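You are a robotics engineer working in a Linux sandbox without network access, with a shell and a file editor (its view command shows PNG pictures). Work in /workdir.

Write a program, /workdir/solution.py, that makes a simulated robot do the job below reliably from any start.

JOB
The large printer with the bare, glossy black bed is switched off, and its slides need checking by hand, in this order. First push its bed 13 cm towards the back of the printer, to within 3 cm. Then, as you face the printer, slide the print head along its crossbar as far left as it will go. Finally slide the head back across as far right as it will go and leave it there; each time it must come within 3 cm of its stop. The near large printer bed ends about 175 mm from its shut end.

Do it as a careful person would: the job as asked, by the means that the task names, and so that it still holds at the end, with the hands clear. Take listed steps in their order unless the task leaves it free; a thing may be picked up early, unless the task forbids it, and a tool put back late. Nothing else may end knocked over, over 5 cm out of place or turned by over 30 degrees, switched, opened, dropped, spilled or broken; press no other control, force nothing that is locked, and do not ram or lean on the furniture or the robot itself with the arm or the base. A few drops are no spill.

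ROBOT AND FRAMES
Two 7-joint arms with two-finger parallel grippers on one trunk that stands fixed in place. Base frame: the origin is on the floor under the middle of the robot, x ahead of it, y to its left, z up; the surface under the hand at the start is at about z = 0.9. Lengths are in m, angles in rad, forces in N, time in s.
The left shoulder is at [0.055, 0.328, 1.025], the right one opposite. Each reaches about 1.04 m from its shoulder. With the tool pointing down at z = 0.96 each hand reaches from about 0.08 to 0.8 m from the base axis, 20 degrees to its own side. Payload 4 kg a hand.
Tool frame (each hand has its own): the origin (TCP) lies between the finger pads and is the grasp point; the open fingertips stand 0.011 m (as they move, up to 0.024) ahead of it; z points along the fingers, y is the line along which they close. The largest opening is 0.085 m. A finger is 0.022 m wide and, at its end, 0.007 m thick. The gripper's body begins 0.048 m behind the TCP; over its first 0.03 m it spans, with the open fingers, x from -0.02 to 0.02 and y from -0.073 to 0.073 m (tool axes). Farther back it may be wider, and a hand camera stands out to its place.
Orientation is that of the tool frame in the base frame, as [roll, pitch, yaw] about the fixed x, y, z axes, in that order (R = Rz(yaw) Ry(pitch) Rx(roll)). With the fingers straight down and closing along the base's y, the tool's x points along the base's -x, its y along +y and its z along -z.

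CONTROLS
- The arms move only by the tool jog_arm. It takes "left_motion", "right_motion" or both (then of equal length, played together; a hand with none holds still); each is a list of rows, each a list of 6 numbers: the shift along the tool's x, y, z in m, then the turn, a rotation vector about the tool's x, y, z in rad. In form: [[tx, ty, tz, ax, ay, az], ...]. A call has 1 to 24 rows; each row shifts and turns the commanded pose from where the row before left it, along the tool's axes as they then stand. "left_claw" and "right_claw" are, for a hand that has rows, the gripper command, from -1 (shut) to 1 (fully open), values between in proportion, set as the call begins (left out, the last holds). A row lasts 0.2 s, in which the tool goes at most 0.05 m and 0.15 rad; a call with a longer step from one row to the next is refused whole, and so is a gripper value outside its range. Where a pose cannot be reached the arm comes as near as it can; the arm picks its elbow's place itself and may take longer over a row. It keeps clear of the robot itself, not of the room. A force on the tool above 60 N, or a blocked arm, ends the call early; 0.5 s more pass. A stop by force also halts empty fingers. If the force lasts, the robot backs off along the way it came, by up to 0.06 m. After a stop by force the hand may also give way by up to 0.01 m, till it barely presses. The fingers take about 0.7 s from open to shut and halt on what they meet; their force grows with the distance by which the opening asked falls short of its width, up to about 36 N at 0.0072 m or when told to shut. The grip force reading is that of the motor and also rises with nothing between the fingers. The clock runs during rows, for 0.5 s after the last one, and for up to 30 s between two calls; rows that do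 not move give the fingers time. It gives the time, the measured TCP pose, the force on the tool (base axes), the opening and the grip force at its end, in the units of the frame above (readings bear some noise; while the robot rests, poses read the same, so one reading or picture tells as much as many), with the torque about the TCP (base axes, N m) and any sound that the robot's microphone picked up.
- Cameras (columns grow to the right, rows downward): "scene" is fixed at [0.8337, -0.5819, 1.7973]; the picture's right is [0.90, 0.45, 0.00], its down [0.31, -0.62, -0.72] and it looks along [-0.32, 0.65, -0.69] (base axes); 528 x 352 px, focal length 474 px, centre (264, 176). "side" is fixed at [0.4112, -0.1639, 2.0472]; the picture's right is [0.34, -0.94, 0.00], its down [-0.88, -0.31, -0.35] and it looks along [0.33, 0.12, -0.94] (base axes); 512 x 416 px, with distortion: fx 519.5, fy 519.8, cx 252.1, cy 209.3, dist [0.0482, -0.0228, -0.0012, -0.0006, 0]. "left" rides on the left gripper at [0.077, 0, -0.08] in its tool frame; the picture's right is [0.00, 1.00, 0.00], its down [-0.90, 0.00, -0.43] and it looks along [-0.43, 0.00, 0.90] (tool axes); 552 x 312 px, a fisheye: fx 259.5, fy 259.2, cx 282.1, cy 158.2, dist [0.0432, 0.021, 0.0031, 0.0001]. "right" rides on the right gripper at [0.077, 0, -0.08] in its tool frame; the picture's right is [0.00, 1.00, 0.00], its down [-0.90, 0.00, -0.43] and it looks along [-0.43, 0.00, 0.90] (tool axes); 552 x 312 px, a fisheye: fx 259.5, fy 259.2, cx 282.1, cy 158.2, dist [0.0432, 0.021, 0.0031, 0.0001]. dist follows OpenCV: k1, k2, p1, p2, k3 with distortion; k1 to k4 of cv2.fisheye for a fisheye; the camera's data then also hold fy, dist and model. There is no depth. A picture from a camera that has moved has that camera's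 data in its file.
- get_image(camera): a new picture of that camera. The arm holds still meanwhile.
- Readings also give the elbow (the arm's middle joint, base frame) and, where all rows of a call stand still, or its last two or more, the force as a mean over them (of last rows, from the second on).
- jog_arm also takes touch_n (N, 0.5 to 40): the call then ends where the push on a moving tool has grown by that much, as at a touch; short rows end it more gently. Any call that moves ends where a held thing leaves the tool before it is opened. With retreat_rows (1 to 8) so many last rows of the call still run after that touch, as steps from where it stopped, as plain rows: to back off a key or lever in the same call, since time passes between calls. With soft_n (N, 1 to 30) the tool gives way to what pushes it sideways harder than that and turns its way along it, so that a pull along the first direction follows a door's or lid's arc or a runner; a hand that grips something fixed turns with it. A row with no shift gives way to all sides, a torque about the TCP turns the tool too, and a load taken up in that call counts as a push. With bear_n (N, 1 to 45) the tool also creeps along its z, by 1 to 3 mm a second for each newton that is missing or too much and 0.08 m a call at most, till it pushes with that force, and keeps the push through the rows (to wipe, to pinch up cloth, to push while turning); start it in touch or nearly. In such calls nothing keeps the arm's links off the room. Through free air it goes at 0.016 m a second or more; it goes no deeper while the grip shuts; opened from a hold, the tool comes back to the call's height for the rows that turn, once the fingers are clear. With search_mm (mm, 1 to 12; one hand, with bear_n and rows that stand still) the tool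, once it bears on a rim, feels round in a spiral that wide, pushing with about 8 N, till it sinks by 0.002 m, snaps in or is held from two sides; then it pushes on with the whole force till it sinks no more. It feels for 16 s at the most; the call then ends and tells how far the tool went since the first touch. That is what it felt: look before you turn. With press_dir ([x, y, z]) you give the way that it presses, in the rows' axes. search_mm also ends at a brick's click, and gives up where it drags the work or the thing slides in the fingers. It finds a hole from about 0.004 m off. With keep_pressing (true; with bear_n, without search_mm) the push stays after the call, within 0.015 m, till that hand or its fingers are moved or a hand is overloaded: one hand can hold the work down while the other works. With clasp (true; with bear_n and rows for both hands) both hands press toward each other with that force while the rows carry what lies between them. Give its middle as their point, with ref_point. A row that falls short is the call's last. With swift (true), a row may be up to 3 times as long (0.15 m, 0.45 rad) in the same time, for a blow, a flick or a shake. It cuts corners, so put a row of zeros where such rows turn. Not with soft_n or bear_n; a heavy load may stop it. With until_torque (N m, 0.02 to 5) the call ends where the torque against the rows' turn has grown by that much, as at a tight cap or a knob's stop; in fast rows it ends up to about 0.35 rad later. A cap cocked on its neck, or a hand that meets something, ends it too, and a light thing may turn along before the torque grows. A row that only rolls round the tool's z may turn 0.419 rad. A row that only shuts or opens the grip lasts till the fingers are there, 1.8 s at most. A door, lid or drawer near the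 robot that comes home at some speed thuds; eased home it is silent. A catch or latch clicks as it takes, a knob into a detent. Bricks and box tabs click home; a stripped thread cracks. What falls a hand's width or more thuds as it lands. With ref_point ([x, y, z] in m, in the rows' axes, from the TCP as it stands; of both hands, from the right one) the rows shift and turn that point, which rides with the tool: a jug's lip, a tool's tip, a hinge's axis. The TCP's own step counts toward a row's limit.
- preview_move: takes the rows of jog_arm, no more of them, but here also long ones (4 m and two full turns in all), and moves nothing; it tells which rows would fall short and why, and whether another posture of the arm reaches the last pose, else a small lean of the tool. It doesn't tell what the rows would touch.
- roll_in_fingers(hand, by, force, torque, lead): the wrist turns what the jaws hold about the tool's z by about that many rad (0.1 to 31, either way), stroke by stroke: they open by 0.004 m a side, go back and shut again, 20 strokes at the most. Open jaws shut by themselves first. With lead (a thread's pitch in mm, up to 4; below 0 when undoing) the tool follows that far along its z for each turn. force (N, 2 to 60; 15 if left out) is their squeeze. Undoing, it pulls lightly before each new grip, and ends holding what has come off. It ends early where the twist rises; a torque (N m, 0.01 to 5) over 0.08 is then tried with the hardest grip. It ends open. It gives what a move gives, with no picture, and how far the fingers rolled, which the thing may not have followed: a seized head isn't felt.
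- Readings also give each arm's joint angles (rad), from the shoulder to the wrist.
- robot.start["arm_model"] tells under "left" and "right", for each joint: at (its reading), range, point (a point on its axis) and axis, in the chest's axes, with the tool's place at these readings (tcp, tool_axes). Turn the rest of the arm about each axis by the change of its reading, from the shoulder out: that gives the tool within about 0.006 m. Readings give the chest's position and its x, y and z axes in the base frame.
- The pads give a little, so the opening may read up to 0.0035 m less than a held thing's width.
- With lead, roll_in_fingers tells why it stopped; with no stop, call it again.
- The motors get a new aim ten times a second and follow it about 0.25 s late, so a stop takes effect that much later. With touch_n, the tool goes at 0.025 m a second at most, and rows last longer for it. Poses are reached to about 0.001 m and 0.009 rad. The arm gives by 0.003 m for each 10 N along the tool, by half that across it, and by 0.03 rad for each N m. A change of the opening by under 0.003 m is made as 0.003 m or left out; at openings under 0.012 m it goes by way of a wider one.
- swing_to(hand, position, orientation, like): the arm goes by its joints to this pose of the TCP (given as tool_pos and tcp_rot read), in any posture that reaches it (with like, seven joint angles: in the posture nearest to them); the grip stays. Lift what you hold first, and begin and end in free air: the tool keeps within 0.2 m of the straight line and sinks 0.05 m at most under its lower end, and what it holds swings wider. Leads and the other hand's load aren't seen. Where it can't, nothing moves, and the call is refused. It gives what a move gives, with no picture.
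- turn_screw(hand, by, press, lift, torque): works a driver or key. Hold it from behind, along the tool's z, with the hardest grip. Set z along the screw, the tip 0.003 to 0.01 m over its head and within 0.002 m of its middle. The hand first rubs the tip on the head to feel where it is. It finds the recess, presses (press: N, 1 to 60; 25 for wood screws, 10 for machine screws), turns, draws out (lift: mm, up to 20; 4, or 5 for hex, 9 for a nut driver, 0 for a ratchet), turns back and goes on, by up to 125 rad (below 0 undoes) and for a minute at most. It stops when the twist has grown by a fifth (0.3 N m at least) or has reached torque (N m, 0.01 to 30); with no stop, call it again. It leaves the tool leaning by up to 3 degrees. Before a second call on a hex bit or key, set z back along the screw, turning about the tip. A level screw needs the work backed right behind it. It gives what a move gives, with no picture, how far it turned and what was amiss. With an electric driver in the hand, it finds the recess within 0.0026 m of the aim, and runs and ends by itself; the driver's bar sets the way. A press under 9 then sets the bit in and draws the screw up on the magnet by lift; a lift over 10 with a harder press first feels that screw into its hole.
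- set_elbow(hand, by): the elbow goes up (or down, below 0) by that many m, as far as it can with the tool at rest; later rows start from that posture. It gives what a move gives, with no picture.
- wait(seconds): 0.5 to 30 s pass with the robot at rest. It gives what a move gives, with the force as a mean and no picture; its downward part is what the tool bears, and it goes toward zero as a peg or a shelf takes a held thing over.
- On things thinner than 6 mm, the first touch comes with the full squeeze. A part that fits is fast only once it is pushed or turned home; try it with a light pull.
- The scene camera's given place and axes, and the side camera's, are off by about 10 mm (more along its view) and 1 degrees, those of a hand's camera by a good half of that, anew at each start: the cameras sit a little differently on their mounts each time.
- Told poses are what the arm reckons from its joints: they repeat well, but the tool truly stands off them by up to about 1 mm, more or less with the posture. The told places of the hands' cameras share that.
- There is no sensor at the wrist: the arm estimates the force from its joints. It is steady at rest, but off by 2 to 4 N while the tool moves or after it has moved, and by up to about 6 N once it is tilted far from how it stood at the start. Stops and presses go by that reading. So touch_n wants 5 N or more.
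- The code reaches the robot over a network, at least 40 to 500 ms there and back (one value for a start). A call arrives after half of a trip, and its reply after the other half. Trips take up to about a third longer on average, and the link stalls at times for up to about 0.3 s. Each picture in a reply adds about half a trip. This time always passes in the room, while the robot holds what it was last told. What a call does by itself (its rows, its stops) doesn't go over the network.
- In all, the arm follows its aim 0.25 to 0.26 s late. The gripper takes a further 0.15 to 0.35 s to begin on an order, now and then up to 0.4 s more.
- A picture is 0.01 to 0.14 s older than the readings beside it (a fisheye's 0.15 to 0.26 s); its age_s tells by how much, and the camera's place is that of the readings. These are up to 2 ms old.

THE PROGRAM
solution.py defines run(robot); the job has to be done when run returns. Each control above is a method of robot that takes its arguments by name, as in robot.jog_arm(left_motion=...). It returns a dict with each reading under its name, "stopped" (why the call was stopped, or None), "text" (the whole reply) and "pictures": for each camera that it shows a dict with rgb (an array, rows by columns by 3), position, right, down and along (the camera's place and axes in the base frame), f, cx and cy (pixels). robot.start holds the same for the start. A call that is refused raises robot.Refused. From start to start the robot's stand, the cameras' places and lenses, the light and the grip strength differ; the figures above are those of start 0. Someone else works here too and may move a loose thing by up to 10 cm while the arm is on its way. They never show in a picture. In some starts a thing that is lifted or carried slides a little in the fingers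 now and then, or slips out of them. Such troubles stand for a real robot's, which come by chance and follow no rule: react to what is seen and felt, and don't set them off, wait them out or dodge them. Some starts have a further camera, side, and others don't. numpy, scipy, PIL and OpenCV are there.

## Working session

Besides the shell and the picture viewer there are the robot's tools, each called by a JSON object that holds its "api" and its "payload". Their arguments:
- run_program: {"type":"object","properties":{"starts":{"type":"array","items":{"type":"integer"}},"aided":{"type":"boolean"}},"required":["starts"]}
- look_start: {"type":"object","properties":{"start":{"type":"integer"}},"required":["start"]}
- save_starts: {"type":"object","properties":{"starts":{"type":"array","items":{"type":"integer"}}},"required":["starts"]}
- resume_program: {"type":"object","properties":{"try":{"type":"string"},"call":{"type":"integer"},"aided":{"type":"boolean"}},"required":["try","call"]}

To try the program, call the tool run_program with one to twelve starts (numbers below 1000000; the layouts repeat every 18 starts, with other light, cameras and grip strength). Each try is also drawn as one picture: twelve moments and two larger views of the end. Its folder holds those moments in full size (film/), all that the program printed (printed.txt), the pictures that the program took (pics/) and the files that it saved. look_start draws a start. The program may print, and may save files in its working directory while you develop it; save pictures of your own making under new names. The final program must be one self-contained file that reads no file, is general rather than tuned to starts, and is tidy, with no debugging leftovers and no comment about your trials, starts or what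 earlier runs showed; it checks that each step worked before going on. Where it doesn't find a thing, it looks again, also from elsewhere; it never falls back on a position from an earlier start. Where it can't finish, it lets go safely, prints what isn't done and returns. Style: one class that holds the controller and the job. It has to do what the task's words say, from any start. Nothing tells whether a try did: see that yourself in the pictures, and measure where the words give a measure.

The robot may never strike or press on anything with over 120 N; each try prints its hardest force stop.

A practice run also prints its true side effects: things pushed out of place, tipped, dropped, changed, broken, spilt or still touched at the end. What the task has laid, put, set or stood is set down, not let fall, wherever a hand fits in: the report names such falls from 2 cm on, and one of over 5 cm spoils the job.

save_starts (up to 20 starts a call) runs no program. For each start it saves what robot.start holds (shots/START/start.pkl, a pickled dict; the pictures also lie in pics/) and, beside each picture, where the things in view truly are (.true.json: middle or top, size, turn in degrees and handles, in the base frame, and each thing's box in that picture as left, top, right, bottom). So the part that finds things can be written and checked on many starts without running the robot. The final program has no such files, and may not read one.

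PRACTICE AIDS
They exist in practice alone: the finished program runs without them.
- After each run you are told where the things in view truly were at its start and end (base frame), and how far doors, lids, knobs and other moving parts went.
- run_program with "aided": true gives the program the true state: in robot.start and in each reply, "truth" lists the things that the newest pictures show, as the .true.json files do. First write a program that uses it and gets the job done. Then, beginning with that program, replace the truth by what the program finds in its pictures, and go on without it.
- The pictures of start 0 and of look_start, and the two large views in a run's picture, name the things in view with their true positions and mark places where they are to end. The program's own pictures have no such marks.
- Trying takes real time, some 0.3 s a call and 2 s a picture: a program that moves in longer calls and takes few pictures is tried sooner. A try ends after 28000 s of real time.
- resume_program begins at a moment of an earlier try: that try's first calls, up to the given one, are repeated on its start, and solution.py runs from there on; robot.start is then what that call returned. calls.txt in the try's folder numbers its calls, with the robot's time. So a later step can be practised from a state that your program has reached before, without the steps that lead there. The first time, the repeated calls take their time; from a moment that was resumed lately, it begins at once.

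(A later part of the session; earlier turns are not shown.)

```bash
cd /workdir; ls runs/007_start21; sed -n '18,75p' runs/007_start21/log.txt | grep -v pic | cut -c1-150
```

```text
calls.txt
film
film.png
log.txt
pics
printed.txt
solution.py
r jog 31.8 24 tn 40 [0.4994, -0.0864, 1.0256] F [-10.5, -3.6, 2.2] gap 0.0 q4 1.279  
r jog 33.0 3 tn 40 [0.5146, -0.0864, 1.0258] F [-9.6, -4.8, 2.5] gap 0.0 q4 1.225  
r jog 33.8 1 tn 40 [0.5177, -0.0861, 1.0256] F [-9.9, -4.4, 1.2] gap 0.0 q4 1.213  
r jog 34.8 2 tn 0 [0.5025, -0.0868, 1.0256] F [0.7, -1.5, -0.5] gap 0.0 q4 1.286  
r jog 36.4 5 tn 0 [0.5017, -0.0873, 1.0857] F [-0.1, -0.1, -1.6] gap 0.0 q4 1.124  
r jog 38.1 5 tn 0 [0.5052, -0.0849, 1.1102] F [-0.9, 0.2, -1.2] gap 0.0 q4 1.599  
r jog 40.0 5 tn 0 [0.4953, -0.0847, 1.2512] F [-1.3, -0.5, -1.2] gap 0.0 q4 1.463  
r swi 52.9 0 tn 0 [0.5048, -0.0844, 1.25] F [-2.5, -0.6, -1.8] gap 0.0 q4 2.039  
r jog 53.8 1 tn 0 [0.5035, -0.0851, 1.2514] F [-2.3, 0.2, -3.9] gap 0.0 q4 2.035  
r jog 55.6 1 tn 0 [0.5041, -0.0845, 1.2511] F [-2.0, -0.1, -3.2] gap 0.0851 q4 2.033  
r jog 57.6 3 tn 0 [0.5331, -0.0053, 1.2504] F [-2.7, 0.7, -2.7] gap 0.0851 q4 1.827  
r jog 59.3 4 tn 0 [0.6116, 0.0778, 1.2304] F [-1.6, -1.6, -3.3] gap 0.0851 q4 1.513  
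r jog 61.2 2 tn 0 [0.6335, 0.0188, 1.2097] F [-2.6, 0.1, -2.1] gap 0.0851 q4 1.674  
r jog 62.7 3 tn 0 [0.677, -0.0621, 1.2171] F [-3.1, 0.4, -1.7] gap 0.0851 q4 1.759  
r jog 64.5 2 tn 0 [0.7272, -0.0619, 1.2166] F [-3.5, 0.0, -3.4] gap 0.0851 q4 1.628  
r jog 67.7 13 tn 6 [0.777, -0.062, 1.2173] F [-3.5, 0.1, -2.3] gap 0.0851 q4 1.482  
r jog 69.4 1 tn 0 [0.7714, -0.0634, 1.2178] F [-17.8, -4.1, -3.2] gap 0.0425 q4 1.504  
r jog 71.4 1 tn 0 [0.7713, -0.0634, 1.2178] F [-2.5, 1.3, -3.2] gap 0.0491 q4 1.506  
r jog 74.0 10 tn 22.0 [0.7742, -0.0261, 1.2181] F [-10.9, -8.1, -2.1] gap 0.0533 q4 1.412  
r jog 77.2 10 tn 15.0 [0.7742, 0.0159, 1.2181] F [-6.5, -4.3, -2.3] gap 0.0524 q4 1.312  
r jog 81.3 10 tn 15.0 [0.7723, 0.0581, 1.2185] F [-3.6, -1.9, -1.6] gap 0.0504 q4 1.199  hand): the held thing left the tool 
r jog 84.1 11 tn 17.4 [0.7729, 0.0949, 1.2184] F [-9.1, -7.2, -1.3] gap 0.052 q4 1.061  
r jog 86.7 10 tn 12.1 [0.7727, 0.1348, 1.2183] F [-8.5, -7.3, -1.8] gap 0.052 q4 0.901  
r jog 88.2 10 tn 12.0 [0.7716, 0.1372, 1.2185] F [-11.9, -9.1, -1.8] gap 0.0461 q4 0.899 hand): the force on the tool changed 
r jog 89.5 17 tn 14.3 [0.7718, 0.137, 1.2187] F [-10.0, -6.9, -3.1] gap 0.0461 q4 0.906 hand): the force on the tool changed 
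r jog 90.3 1 tn 0 [0.7734, 0.14, 1.2182] F [-10.6, -5.6, -0.8] gap 0.0527 q4 0.88  
r jog 91.9 1 tn 0 [0.7722, 0.1375, 1.2182] F [-16.6, -9.8, -1.7] gap 0.0472 q4 0.906  
r jog 94.3 1 tn 0 [0.7711, 0.1345, 1.2179] F [-2.7, 1.5, -2.5] gap 0.0488 q4 0.927  
r jog 95.7 1 tn 0 [0.771, 0.1345, 1.2181] F [-2.7, 1.6, -2.3] gap 0.0851 q4 0.927  
r jog 98.3 9 tn 0 [0.6433, 0.1363, 1.2162] F [-1.5, 0.5, -1.6] gap 0.0848 q4 1.283  
r swi 100.0 0 tn 0 [0.5009, 0.1304, 1.2506] F [-1.0, 0.2, -2.2] gap 0.0848 q4 1.461  
r jog 100.8 1 tn 0 [0.5007, 0.1305, 1.2505] F [-2.4, 0.5, -3.2] gap 0.0848 q4 1.466  
r jog 101.7 1 tn 0 [0.5007, 0.1304, 1.2506] F [-2.4, 0.5, -3.3] gap 0.0848 q4 1.464  
r jog 102.9 3 tn 0 [0.5297, 0.2106, 1.25] F [-1.9, -0.6, -2.1] gap 0.0848 q4 1.108  
r jog 104.6 4 tn 0 [0.6081, 0.2919, 1.2302] F [-1.5, 0.2, -3.1] gap 0.0851 q4 0.51  
r jog 106.0 2 tn 0 [0.6285, 0.2322, 1.2102] F [-2.3, 0.0, -2.0] gap 0.0851 q4 0.925  
r jog 108.4 4 tn 0 [0.6788, 0.1389, 1.2132] F [-2.1, -0.2, -2.2] gap 0.0848 q4 1.194  
r jog 109.5 2 tn 0 [0.7279, 0.1395, 1.2146] F [-2.7, -0.3, -1.8] gap 0.0848 q4 1.047  
r jog 112.7 13 tn 6 [0.7773, 0.141, 1.2154] F [-5.0, -0.4, -1.8] gap 0.0857 q4 0.869  
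r jog 113.9 1 tn 0 [0.7727, 0.1383, 1.2169] F [-16.5, -9.1, -2.2] gap 0.0491 q4 0.915  
r jog 116.4 1 tn 0 [0.7713, 0.1347, 1.2172] F [-2.6, 0.7, -2.3] gap 0.0491 q4 0.932  
r jog 117.6 1 tn 0 [0.7713, 0.1346, 1.2172] F [-2.4, 0.5, -2.3] gap 0.0851 q4 0.932  
r jog 121.0 10 tn 0 [0.6425, 0.132, 1.2181] F [-1.7, 0.2, -2.6] gap 0.0851 q4 1.295  
r jog 121.8 1 tn 0 [0.6424, 0.1321, 1.2183] F [-1.7, 0.2, -2.6] gap 0.0851 q4 1.295  
r jog 123.5 5 tn 0 [0.5289, 0.2167, 1.2501] F [-3.0, 0.6, -3.1] gap 0.0851 q4 1.082  
r jog 125.9 4 tn 0 [0.608, 0.298, 1.2319] F [-2.5, -0.6, -3.8] gap 0.0851 q4 0.438  
r jog 127.3 2 tn 0 [0.6299, 0.2366, 1.2117] F [-0.4, 0.2, -2.0] gap 0.0851 q4 0.885  
r jog 129.4 3 tn 0 [0.6091, 0.2676, 1.1496] F [-2.0, -0.1, -2.0] gap 0.0851 q4 0.888  
```

```bash
cd /workdir && cat main.py && cat dbg.py
```

```text
"""Check the large printer's slides by hand: bed back, print head left, print head right.

The printer is found by the yellow label and the red switch on its front cover, the print
head by the blue tip of its levelling probe.  The bed is pushed at its front edge with shut
fingers; the head is slid by its motor, which lies loosely between the fingers, so that
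nothing but the slide bears a load.  Places on the printer are (back, left, up) in metres
from the point midway between label and switch.
"""
from itertools import combinations, product

import cv2
import numpy as np
from scipy.spatial.transform import Rotation

UP = np.array([0.0, 0.0, 1.0])
SIDE = {"left": 1, "right": -1}
OTHER = {"left": "right", "right": "left"}

# The job.
BED_PUSH = 0.13
BED_TOLERANCE = 0.03

# Coloured marks: hue and its spread (degrees), saturations to try, visible area (m^2).
LABEL = dict(hue=46, spread=14, levels=(0.45, 0.6, 0.75), area=(1e-4, 25e-4))
SWITCH = dict(hue=3, spread=14, levels=(0.55, 0.75), area=(0.4e-4, 12e-4))
PROBE_TIP = dict(hue=202, spread=22, levels=(0.25, 0.4, 0.55), area=(0.1e-4, 4e-4))
WIRES = dict(hue=3, spread=14)

# The printer's build.
LABEL_TO_SWITCH = np.array([-0.0085, 0.476, -0.002])
BED_HEIGHT = 0.046
COVER_DEPTH = 0.03
PROBE_DEPTH = 0.408
RUN_MIDDLE = 0.06       # the cable chain takes up the right end of the crossbar
MOTOR_WIDTH = 0.042
PROBE_TO_MOTOR = np.array([-0.014, -0.058, 0.096])
PROBE_TO_WIRES = np.array([-0.032, -0.05, 0.012])

# The robot.  The arms mirror each other, so one posture serves both.
FULL_OPENING = 0.085
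FINGER_HALF_WIDTH = 0.011
FINGER_REACH = 0.024
STRETCHED_ELBOW = 0.62
POSTURE_DOWN = [1.0, 0.1, 0.0, 1.3, 0.3, 1.5, 2.2]
POSTURE_AHEAD = [1.0, 0.15, 0.0, 1.9, 1.7, 1.0, -2.0]
PARKING = (0.33, 0.42, 1.22)

# Survey poses of each hand: x, y to its own side, z, forward lean (degrees).
SURVEY = [(0.36, 0.24, 1.26, 10), (0.30, 0.18, 1.30, 5), (0.32, 0.45, 1.30, 10),
          (0.44, 0.20, 1.30, 25), (0.28, 0.33, 1.22, 0)]
# Views of the head: back, left of where it is sought, up from the bed.
HEAD_VIEWS = [(0.16, 0.08, 0.24), (0.24, 0.16, 0.22), (0.26, 0.10, 0.20), (0.24, 0.13, 0.14),
              (0.22, 0.02, 0.22), (0.22, -0.07, 0.22), (0.22, -0.16, 0.22),
              (0.20, 0.05, 0.36), (0.20, 0.16, 0.36), (0.22, 0.25, 0.24), (0.22, 0.32, 0.24)]


class PrinterCheck:
    """The controller of the two arms, and the job."""

    def __init__(self, robot):
        self.robot = robot
        self.state = robot.start
        self.aim = {hand: self.pose(hand) for hand in SIDE}
        self.hand = None
        self.origin = None
        self.axes = np.eye(3)
        self.bed_top = BED_HEIGHT
        self.motor = None
        self.way_out = []
        self.todo = ["push the bed back", "slide the head to its left stop",
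                     "slide the head to its right stop"]

    # ---- The job ----

    def run(self):
        try:
            self.find_printer()
            self.push_bed()
            self.todo.pop(0)
            self.take_head(around=0.0)
            self.slide_head("left")
            self.todo.pop(0)
            self.slide_head("right")
            self.leave_head()
            self.todo.pop(0)
            print("Done: bed pushed back, head slid to its left stop and left at its right stop.")
        except (RuntimeError, self.robot.Refused) as trouble:
            print(f"Stopped: {trouble}.  Not done: {'; '.join(self.todo)}.")
        try:
            self.get_clear()
        except (RuntimeError, self.robot.Refused) as trouble:
            print(f"The hand may not be clear: {trouble}.")

    def find_printer(self):
        """Set the printer's frame from the hand cameras and choose the working hand."""
        views = [self.state["pictures"].get(hand) or self.look(hand) for hand in SIDE]
        for x, y, z, lean in SURVEY:
            for hand, side in SIDE.items():
                self.travel(hand, (x, side * y, z), self.facing(lean), exact=False)
                views.append(self.look(hand))
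            found = self.printer_in(views)
            if found:
                break
        else:
            raise RuntimeError("the printer with the black bed was not found")
        self.hand = "left" if (found[0] + RUN_MIDDLE * found[1][:, 1])[1] > 0 else "right"
        self.park(OTHER[self.hand])
        self.origin, self.axes = found
        self.swing(self.at(0.02, 0, 0.26), self.facing(20), POSTURE_DOWN)
        views.append(self.look(self.hand))
        self.origin, self.axes = self.printer_in(views) or found
        print(f"Printer front at {np.round(self.origin, 3)}; working with the {self.hand} hand.")

    def push_bed(self):
        """Push the bed back by its front edge, and measure how far it went."""
        self.set_opening(0.0)
        picture, edge = self.see_bed_edge(COVER_DEPTH)
        self.feel_bed_top(edge + 0.045)
        first = self.bed_edge_in(picture)
        if first is None:
            picture, first = self.see_bed_edge(edge)
        moved = 0.0
        for _ in range(3):
            self.push_edge(first + moved, BED_PUSH - moved)
            moved = self.see_bed_edge(first + BED_PUSH)[1] - first
            print(f"The bed has gone back {moved * 1000:.0f} mm.")
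            if moved > BED_PUSH - BED_TOLERANCE / 3:
                break
        if abs(moved - BED_PUSH) > BED_TOLERANCE:
            raise RuntimeError("the bed did not end where it should")
        self.travel(self.hand, self.at(0.12, 0, self.bed_top + 0.24), self.facing(45))

    def see_bed_edge(self, expected):
        """Look at the bed's front edge from before it; give the picture and the edge's depth."""
        for back, left, up in ((0, 0, 0), (-0.02, 0.04, 0.02), (0.06, -0.04, 0.02), (0.12, 0, 0.03)):
            place = self.at(expected - 0.03 + back, left, self.bed_top + 0.10 + up)
            self.travel(self.hand, place, self.facing(30), exact=False)
            picture = self.look(self.hand)
            edge = self.bed_edge_in(picture)
            if edge is not None:
                return picture, edge
        raise RuntimeError("the bed's front edge was not found")

    def feel_bed_top(self, depth):
        """Take the bed's height with a light touch of the fingertips."""
        seen = self.bed_top + FINGER_REACH
        self.travel(self.hand, self.at(depth, 0, seen + 0.035), self.facing(0))
        self.way_out = [(0, 0, 0.06)]
        felt = self.feel(self.at(depth, 0, seen - 0.025), lambda place: place[2] < seen + 0.02)
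        if felt is None:
            raise RuntimeError("the bed's top was not felt where it was seen")
        self.bed_top = felt[2] - FINGER_REACH
        self.travel(self.hand, self.at(depth, 0, felt[2] + 0.025))
        self.way_out = []

    def push_edge(self, edge, distance):
        """Set the fingertips before the bed's edge, above the cover, and push that far."""
        level = self.bed_top + FINGER_REACH - 0.009
        contact = edge - FINGER_HALF_WIDTH
        self.travel(self.hand, self.at(contact - 0.025, 0, level + 0.034), self.facing(0))
        self.way_out = [(-0.015, 0, 0), (0, 0, 0.06)]
        self.feel(self.at(contact - 0.025, 0, level), lambda place: False)
        if self.here()[2] > level + 0.004:
            raise RuntimeError("there is no room for the fingers before the bed")
        felt = self.feel(self.at(contact + 0.02, 0, level), lambda place: place[0] > contact - 0.015)
        goal = (contact if felt is None else felt[0]) + distance
        for _ in range(5):
            missing = goal - self.here()[0]
            if missing < 0.002:
                break
            depth = self.local(self.aim[self.hand][0])[0] + missing
            self.jog(self.hand, self.at(depth, 0, level), step=0.005, touch_n=40)
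        self.get_clear()

    def take_head(self, around):
        """Find the print head and get its motor between the fingers."""
        self.swing(self.at(0.13, around, self.bed_top + 0.24), self.ahead(), POSTURE_AHEAD)
        for attempt in range(3):
            self.set_opening(FULL_OPENING)
            motor = self.find_head(around, least_views=3 + attempt)
            if motor is None:
                raise RuntimeError("the print head was not found")
            self.travel(self.hand, self.at(*(motor - (0.10, 0, 0))), self.ahead())
            self.travel(self.hand, self.at(*(motor - (0.05, 0, 0))))
            self.way_out = [(-0.13, 0, 0)]
            felt = self.feel(self.at(*motor), lambda place: place[0] > motor[0] - 0.012, step=0.004)
            if felt is not None:
                motor[0] = felt[0] - 0.018
                self.travel(self.hand, self.at(*motor))
            if self.here()[0] > motor[0] - 0.012 and self.holds_motor():
                self.motor = motor
                return
            self.get_clear()
            around = motor[1]
        raise RuntimeError("the print head could not be taken by its motor")

    def find_head(self, around, least_views):
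        """Look from place after place till the head is found; give where to hold it, or None."""
        views = []
        for back, left, up in HEAD_VIEWS:
            place = self.at(back, around + left, self.bed_top + up)
            self.travel(self.hand, place, self.ahead(), exact=False)
            views.append(self.look(self.hand))
            motor = self.motor_in(views) if len(views) >= least_views else None
            if motor is not None:
                return motor
        return None

    def holds_motor(self):
        """Pinch what lies between the fingers, tell whether it is the motor, and loosen again."""
        self.set_opening(MOTOR_WIDTH - 0.008)
        width = self.state[self.hand + "_finger_gap"]
        self.set_opening(MOTOR_WIDTH + 0.007)
        return abs(width - MOTOR_WIDTH) < 0.005

    def slide_head(self, way):
        """Slide the head to its stop; change hands where the arm's reach ends before it."""
        for _ in range(3):
            at_stop = self.slide_on(SIDE[way])
            if at_stop and self.holds_motor():
                print(f"The head is at its {way} stop, {self.here()[1] * 1000:+.0f} mm from the middle.")
                return
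            around = self.here()[1]
            self.get_clear()
            if not at_stop:
                self.travel(self.hand, self.at(0.13, around, self.bed_top + 0.24), exact=False)
                self.park(self.hand)
                self.hand = OTHER[self.hand]
            self.take_head(around)
        raise RuntimeError(f"the head did not reach its {way} stop")

    def slide_on(self, sign):
        """Push the head along the crossbar.  True at its stop, False where the reach ends.

        It is at the stop once a push well above its running drag, made from a standstill,
        takes it no farther.
        """
        direction = sign * self.axes[:, 1]
        rest = self.force()
        drag, limit, stalled = None, 22.0, False
        for _ in range(40):
            if self.state[self.hand + "_joint angles"][3] < STRETCHED_ELBOW:
                return False
            before = self.here()[1]
            push = (rest - self.force()) @ direction
            left = self.local(self.aim[self.hand][0])[1] + sign * 0.04
            self.jog(self.hand, self.at(self.motor[0], left, self.motor[2]), self.ahead(),
                     step=0.0025 if stalled else 0.004, touch_n=float(np.clip(limit - push, 5, 40)))
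            gone = sign * (self.here()[1] - before)
            if self.fell_short():
                return False
            if not self.state["stopped"] and gone > 0.03:
                drag = min(drag or np.inf, max(2.0, (rest - self.force()) @ direction))
                limit = min(drag + 15, 52)
            if gone > 0.006:
                stalled = False
            elif self.met_something() or not self.state["stopped"]:
                if (stalled and drag is not None) or limit > 45:
                    self.jog(self.hand, self.at(self.motor[0], self.here()[1], self.motor[2]))
                    return True
                stalled = True
                limit += 8 if drag is None else 4
        raise RuntimeError("the head's stop was not felt")

    def leave_head(self):
        """Let go, and see that the head has stayed at its right stop."""
        for _ in range(2):
            stop = self.here()[1]
            self.get_clear()
            motor = self.find_head(stop, least_views=2)
            if motor is None or motor[1] < stop + 0.02:
                self.travel(self.hand, self.at(0.10, 0, self.bed_top + 0.24), exact=False)
                return
            self.take_head(motor[1])
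            self.slide_head("right")
        raise RuntimeError("the head does not stay at its right stop")

    def get_clear(self):
        """Let go of what lies between the fingers and take the hand out of the printer."""
        shifts, self.way_out = self.way_out, []
        if shifts and self.state[self.hand + "_finger_gap"] > 0.01:
            self.set_opening(FULL_OPENING)
        for shift in shifts:
            goal = self.at(*(self.here() + shift))
            for _ in range(2):
                self.jog(self.hand, goal, step=0.015)
                if not self.state["stopped"]:
                    break

    # ---- Moving ----

    def pose(self, hand):
        return (np.array(self.state[hand + "_tool_pos"]),
                Rotation.from_euler("xyz", self.state[hand + "_tcp_rot"]))

    def force(self):
        return np.array(self.state[self.hand + "_wrist_force"])

    def at(self, back, left, up):
        return self.origin + self.axes @ (back, left, up)

    def local(self, point):
        return (point - self.origin) @ self.axes

    def here(self):
        return self.local(self.pose(self.hand)[0])

    def facing(self, lean):
        """Fingers down, leaning that many degrees towards the printer's back; camera behind."""
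        return Rotation.from_matrix(self.axes) * Rotation.from_euler("y", 180 - lean, degrees=True)

    def ahead(self):
        """Fingers nearly level, towards the printer's back; camera on top."""
        return self.facing(80) * Rotation.from_euler("z", np.pi)

    def met_something(self):
        reason = self.state["stopped"] or ""
        return "force" in reason or "blocked" in reason

    def fell_short(self):
        return "out of reach" in self.state["text"]

    def jog(self, hand, position, rotation=None, step=0.04, **options):
        """Take the commanded pose along a straight line, and keep track of it."""
        start, start_rotation = self.aim[hand]
        position = np.array(position, float)
        rotation = start_rotation if rotation is None else rotation
        shift, turn = position - start, (start_rotation.inv() * rotation).as_rotvec()
        count = max(1, int(np.ceil(max(np.linalg.norm(shift) / step, np.linalg.norm(turn) / 0.12))))
        rows = []
        for i in range(count):
            tool = start_rotation * Rotation.from_rotvec(turn * i / count)
            rows.append((np.r_[tool.inv().apply(shift), turn] / count).tolist())
        self.aim[hand] = (position, rotation)
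        for i in range(0, count, 24):
            self.state = self.robot.jog_arm(**{hand + "_motion": rows[i:i + 24]}, **options)
            if self.state["stopped"] or self.fell_short():
                self.aim[hand] = self.pose(hand)
                break

    def travel(self, hand, position, rotation=None, exact=True):
        """Move through free air and check the arrival."""
        rotation = self.aim[hand][1] if rotation is None else rotation
        for _ in range(2):
            self.aim[hand] = self.pose(hand)
            self.jog(hand, position, rotation, step=0.035)
            if self.met_something():
                raise RuntimeError(f"the {hand} hand met something on its way")
            now, now_rotation = self.pose(hand)
            if np.linalg.norm(now - position) < 0.005 and (now_rotation.inv() * rotation).magnitude() < 0.05:
                return
        if exact:
            raise RuntimeError(f"the {hand} hand cannot reach {np.round(position, 3)}")

    def feel(self, position, plausible, step=0.0025):
        """Creep towards a position; give the place of the first plausible touch, or None."""
        for threshold in (6, 7, 9):
            self.jog(self.hand, position, step=step, touch_n=threshold)
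            if not self.state["stopped"]:
                break
            if plausible(self.here()):
                return self.here()
        return None

    def swing(self, position, rotation, posture):
        """Go by the joints into a posture that leaves the arm room for what follows."""
        for lift in (0.0, 0.04, 0.08):
            try:
                self.state = self.robot.swing_to(
                    hand=self.hand, position=(position + lift * UP).tolist(),
                    orientation=rotation.as_euler("xyz").tolist(), like=posture)
                break
            except self.robot.Refused:
                continue
        self.aim[self.hand] = self.pose(self.hand)
        if self.met_something():
            raise RuntimeError(f"the {self.hand} hand met something on its way")
        self.travel(self.hand, position, rotation)

    def park(self, hand):
        x, y, z = PARKING
        self.travel(hand, (x, SIDE[hand] * y, z), exact=False)

    def set_opening(self, width):
        self.state = self.robot.jog_arm(**{self.hand + "_motion": [[0.0] * 6],
                                           self.hand + "_claw": 2 * width / FULL_OPENING - 1})
        if self.state["stopped"]:
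            self.aim[self.hand] = self.pose(self.hand)

    # ---- Seeing ----

    def look(self, hand):
        return self.robot.get_image(camera=hand)["pictures"][hand]

    def printer_in(self, views):
        """Origin and axes of the printer with the black bed, or None."""
        def on_bench(point):
            return 0.15 < point[0] < 0.8 and abs(point[1]) < 0.8 and 0.9 < point[2] < 1.06

        best, best_score = None, 0.0
        for (label, label_views), (switch, switch_views) in product(
                self.locate(views, LABEL, on_bench), self.locate(views, SWITCH, on_bench)):
            span = switch - label
            yaw = np.arctan2(span[1], span[0]) - np.arctan2(LABEL_TO_SWITCH[1], LABEL_TO_SWITCH[0])
            axes = Rotation.from_euler("z", yaw).as_matrix()
            misfit = np.linalg.norm(span - axes @ LABEL_TO_SWITCH)
            if misfit > 0.035 or np.cos(yaw) < 0.7:
                continue
            frame = (label + switch) / 2, axes
            score = len(label_views) + len(switch_views) - misfit / 0.035
            if score > best_score and self.bed_shade(views, *frame) < 0.55:
                best, best_score = frame, score
        return best

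    def bed_shade(self, views, origin, axes):
        """The brightness of a printer's bed, as a share of the bright parts of the pictures."""
        places = list(product(np.linspace(0.10, 0.30, 9), np.linspace(-0.2, 0.2, 17), [BED_HEIGHT]))
        shades = []
        for picture in views:
            grey = cv2.cvtColor(picture["rgb"], cv2.COLOR_RGB2GRAY)
            values = self.sample(picture, grey, (origin + places @ axes.T)[None])
            shades.extend(values[np.isfinite(values)] / np.percentile(grey, 90))
        return np.median(shades) if shades else np.inf

    def bed_edge_in(self, picture):
        """Depth of the bed's front edge, or None: the last sharp rise in light across the bed."""
        depths = np.arange(-0.03, 0.30, 0.001)
        depth, left = np.meshgrid(depths, np.linspace(-0.16, 0.16, 65), indexing="ij")
        light = np.log(cv2.cvtColor(picture["rgb"], cv2.COLOR_RGB2GRAY) + 8.0)
        rises = []
        for slant in np.linspace(-0.05, 0.05, 11):
            places = np.stack([depth + slant * left, left, np.full_like(left, self.bed_top)], -1)
            values = self.sample(picture, light, self.origin + places @ self.axes.T)
            values = cv2.GaussianBlur(values, (1, 3), 0)
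            rises.append(np.percentile(np.nan_to_num(values[6:] - values[:-6]), 35, axis=1))
        rise = max(rises, key=np.max)
        sharp = np.flatnonzero(rise > max(0.3, 0.5 * rise.max()))
        if not len(sharp):
            return None
        last = sharp[sharp > sharp[-1] - 8]
        return depths[last[rise[last].argmax()] + 3]

    def motor_in(self, views):
        """Where to hold the head, or None: by a blue probe tip with red wires beside it."""
        def on_gantry(point):
            back, left, up = self.local(point)
            return abs(back - PROBE_DEPTH) < 0.035 and abs(left) < 0.36 and 0 < up - self.bed_top < 0.5

        for tip, seen_in in self.locate(views, PROBE_TIP, on_gantry):
            wires = tip + self.axes @ PROBE_TO_WIRES
            offsets = np.array(list(product([0], np.linspace(-0.03, 0.03, 61), np.linspace(-0.015, 0.015, 31))))
            patch = (wires + offsets @ self.axes.T)[None]
            shares = [np.nan_to_num(self.sample(views[i], self.colour(views[i], WIRES, 0.4)[0], patch)).mean()
                      for i in seen_in]
            if np.median(shares) > 0.02:
                return self.local(tip) + PROBE_TO_MOTOR
        return None

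    def locate(self, views, mark, allowed):
        """Places where a mark shows in two or more views, with those views, the best first."""
        blobs = [self.blobs(picture, mark) for picture in views]
        eyes = [np.array(picture["position"]) for picture in views]

        def miss(view, blob, point):
            """How far a blob's ray passes from a point, as a share of what is allowed."""
            ray, solid_angle = blob
            reach = (point - eyes[view]) @ ray
            if reach < 0.05 or not mark["area"][0] < solid_angle * reach ** 2 < mark["area"][1]:
                return np.inf
            return np.linalg.norm(eyes[view] + reach * ray - point) / (0.008 + 0.025 * reach)

        found = {}
        for a, b in combinations(range(len(views)), 2):
            for one, two in product(blobs[a], blobs[b]):
                if abs(one[0] @ two[0]) > np.cos(np.radians(10)):
                    continue
                point = self.intersect([(eyes[a], one[0]), (eyes[b], two[0])])
                if not allowed(point) or max(miss(a, one, point), miss(b, two, point)) > 1:
                    continue
                chosen = {}
                for view, in_view in enumerate(blobs):
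                    misses = [miss(view, blob, point) for blob in in_view]
                    if misses and min(misses) <= 1:
                        chosen[view] = int(np.argmin(misses))
                point = self.intersect([(eyes[v], blobs[v][k][0]) for v, k in chosen.items()])
                error = np.mean([miss(v, blobs[v][k], point) for v, k in chosen.items()])
                if allowed(point) and error < 1:
                    found[tuple(chosen.items())] = (error - len(chosen), point, list(chosen))
        return [(point, seen_in) for _, point, seen_in in sorted(found.values(), key=lambda f: f[0])]

    def blobs(self, picture, mark):
        """Whole patches of a mark's colour that stand out from their ground, as (ray, solid angle)."""
        height, width = picture["rgb"].shape[:2]
        found = []
        for level in mark["levels"]:
            mask, tint = self.colour(picture, mark, level)
            mask = cv2.morphologyEx(mask, cv2.MORPH_CLOSE, np.ones((3, 3)))
            count, labels, stats, centres = cv2.connectedComponentsWithStats(mask)
            for i in range(1, count):
                x, y, w, h, area = stats[i]
                if not (5 <= area < 4000 and x > 0 and y > 0 and x + w < width and y + h < height):
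                    continue
                window = np.s_[max(y - 4, 0):y + h + 4, max(x - 4, 0):x + w + 4]
                patch = (labels[window] == i).astype(np.uint8)
                ring = cv2.dilate(patch, np.ones((9, 9))) > cv2.dilate(patch, np.ones((3, 3)))
                distinct = np.median(tint[window][ring]) < 0.5 * np.median(tint[window][patch > 0])
                known = any(np.linalg.norm(centres[i] - centre) < 0.7 * np.sqrt(size) and size < 8 * area
                            for centre, size in found)
                if distinct and not known:
                    found.append((centres[i], area))
        return [(self.ray(picture, centre), area / picture["f"] ** 2) for centre, area in found]

    @staticmethod
    def colour(picture, mark, least_saturation):
        """The mask of a mark's colour, and how strongly each pixel is tinted with it."""
        smooth = cv2.GaussianBlur(picture["rgb"].astype(np.float32) / 255, (3, 3), 0)
        hue, saturation, value = cv2.split(cv2.cvtColor(smooth, cv2.COLOR_RGB2HSV))
        likeness = np.cos(np.radians(hue - mark["hue"]))
        mask = (likeness > np.cos(np.radians(mark["spread"]))) & (saturation > least_saturation) & (value > 0.2)
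        return mask.astype(np.uint8), likeness * saturation * value

    @staticmethod
    def intersect(rays):
        """The point nearest to all of these (eye, direction) rays."""
        across = [np.eye(3) - np.outer(ray, ray) for _, ray in rays]
        return np.linalg.lstsq(sum(across), sum(m @ eye for m, (eye, _) in zip(across, rays)), rcond=None)[0]

    @staticmethod
    def lens(picture):
        """A hand camera's axes (as rows), its matrix and its fisheye distortion."""
        matrix = [[picture["f"], 0, picture["cx"]], [0, picture["fy"], picture["cy"]], [0, 0, 1]]
        return (np.array([picture["right"], picture["down"], picture["along"]], float),
                np.array(matrix, float), np.array(picture["dist"], float))

    def ray(self, picture, pixel):
        axes, matrix, distortion = self.lens(picture)
        flat = cv2.fisheye.undistortPoints(np.array([[pixel]], float), matrix, distortion)[0, 0]
        ray = np.r_[flat, 1] @ axes
        return ray / np.linalg.norm(ray)

    def sample(self, picture, image, points):
        """An image's values at a grid of points in the base frame; NaN outside the picture."""
        axes, matrix, distortion = self.lens(picture)
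        seen = (points - picture["position"]) @ axes.T
        flat = seen[..., :2] / np.maximum(seen[..., 2:], 1e-6)
        pixels = cv2.fisheye.distortPoints(flat.reshape(1, -1, 2), matrix, distortion)
        return cv2.remap(image.astype(np.float32), pixels.reshape(flat.shape).astype(np.float32), None,
                         cv2.INTER_LINEAR, borderMode=cv2.BORDER_CONSTANT, borderValue=np.nan)


def run(robot):
    PrinterCheck(robot).run()


class Logged:
    def __init__(s, robot):
        s.r = robot; s.start = robot.start; s.Refused = robot.Refused; s.f = open('log.txt', 'w')
    def __getattr__(s, name):
        def call(**k):
            L = getattr(s.r, name)(**k)
            if name == 'get_image':
                print('   pic', k, file=s.f); return L
            h = k.get('hand') or ('left' if 'left_motion' in k else 'right')
            print(h[0], name[:3], L['clock'], len(k.get(h + '_motion', [])), 'tn', round(k.get('touch_n', 0), 1), L[h + '_tool_pos'], 'F', L[h + '_wrist_force'], 'gap', L[h + '_finger_gap'], 'q4', L[h + '_joint angles'][3], (L['stopped'] or '')[24:60], 'SHORT' if 'out of reach' in L['text'] else '', file=s.f, flush=True)
            return L
        return call


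def run(robot):
    PrinterCheck(Logged(robot)).run()
```

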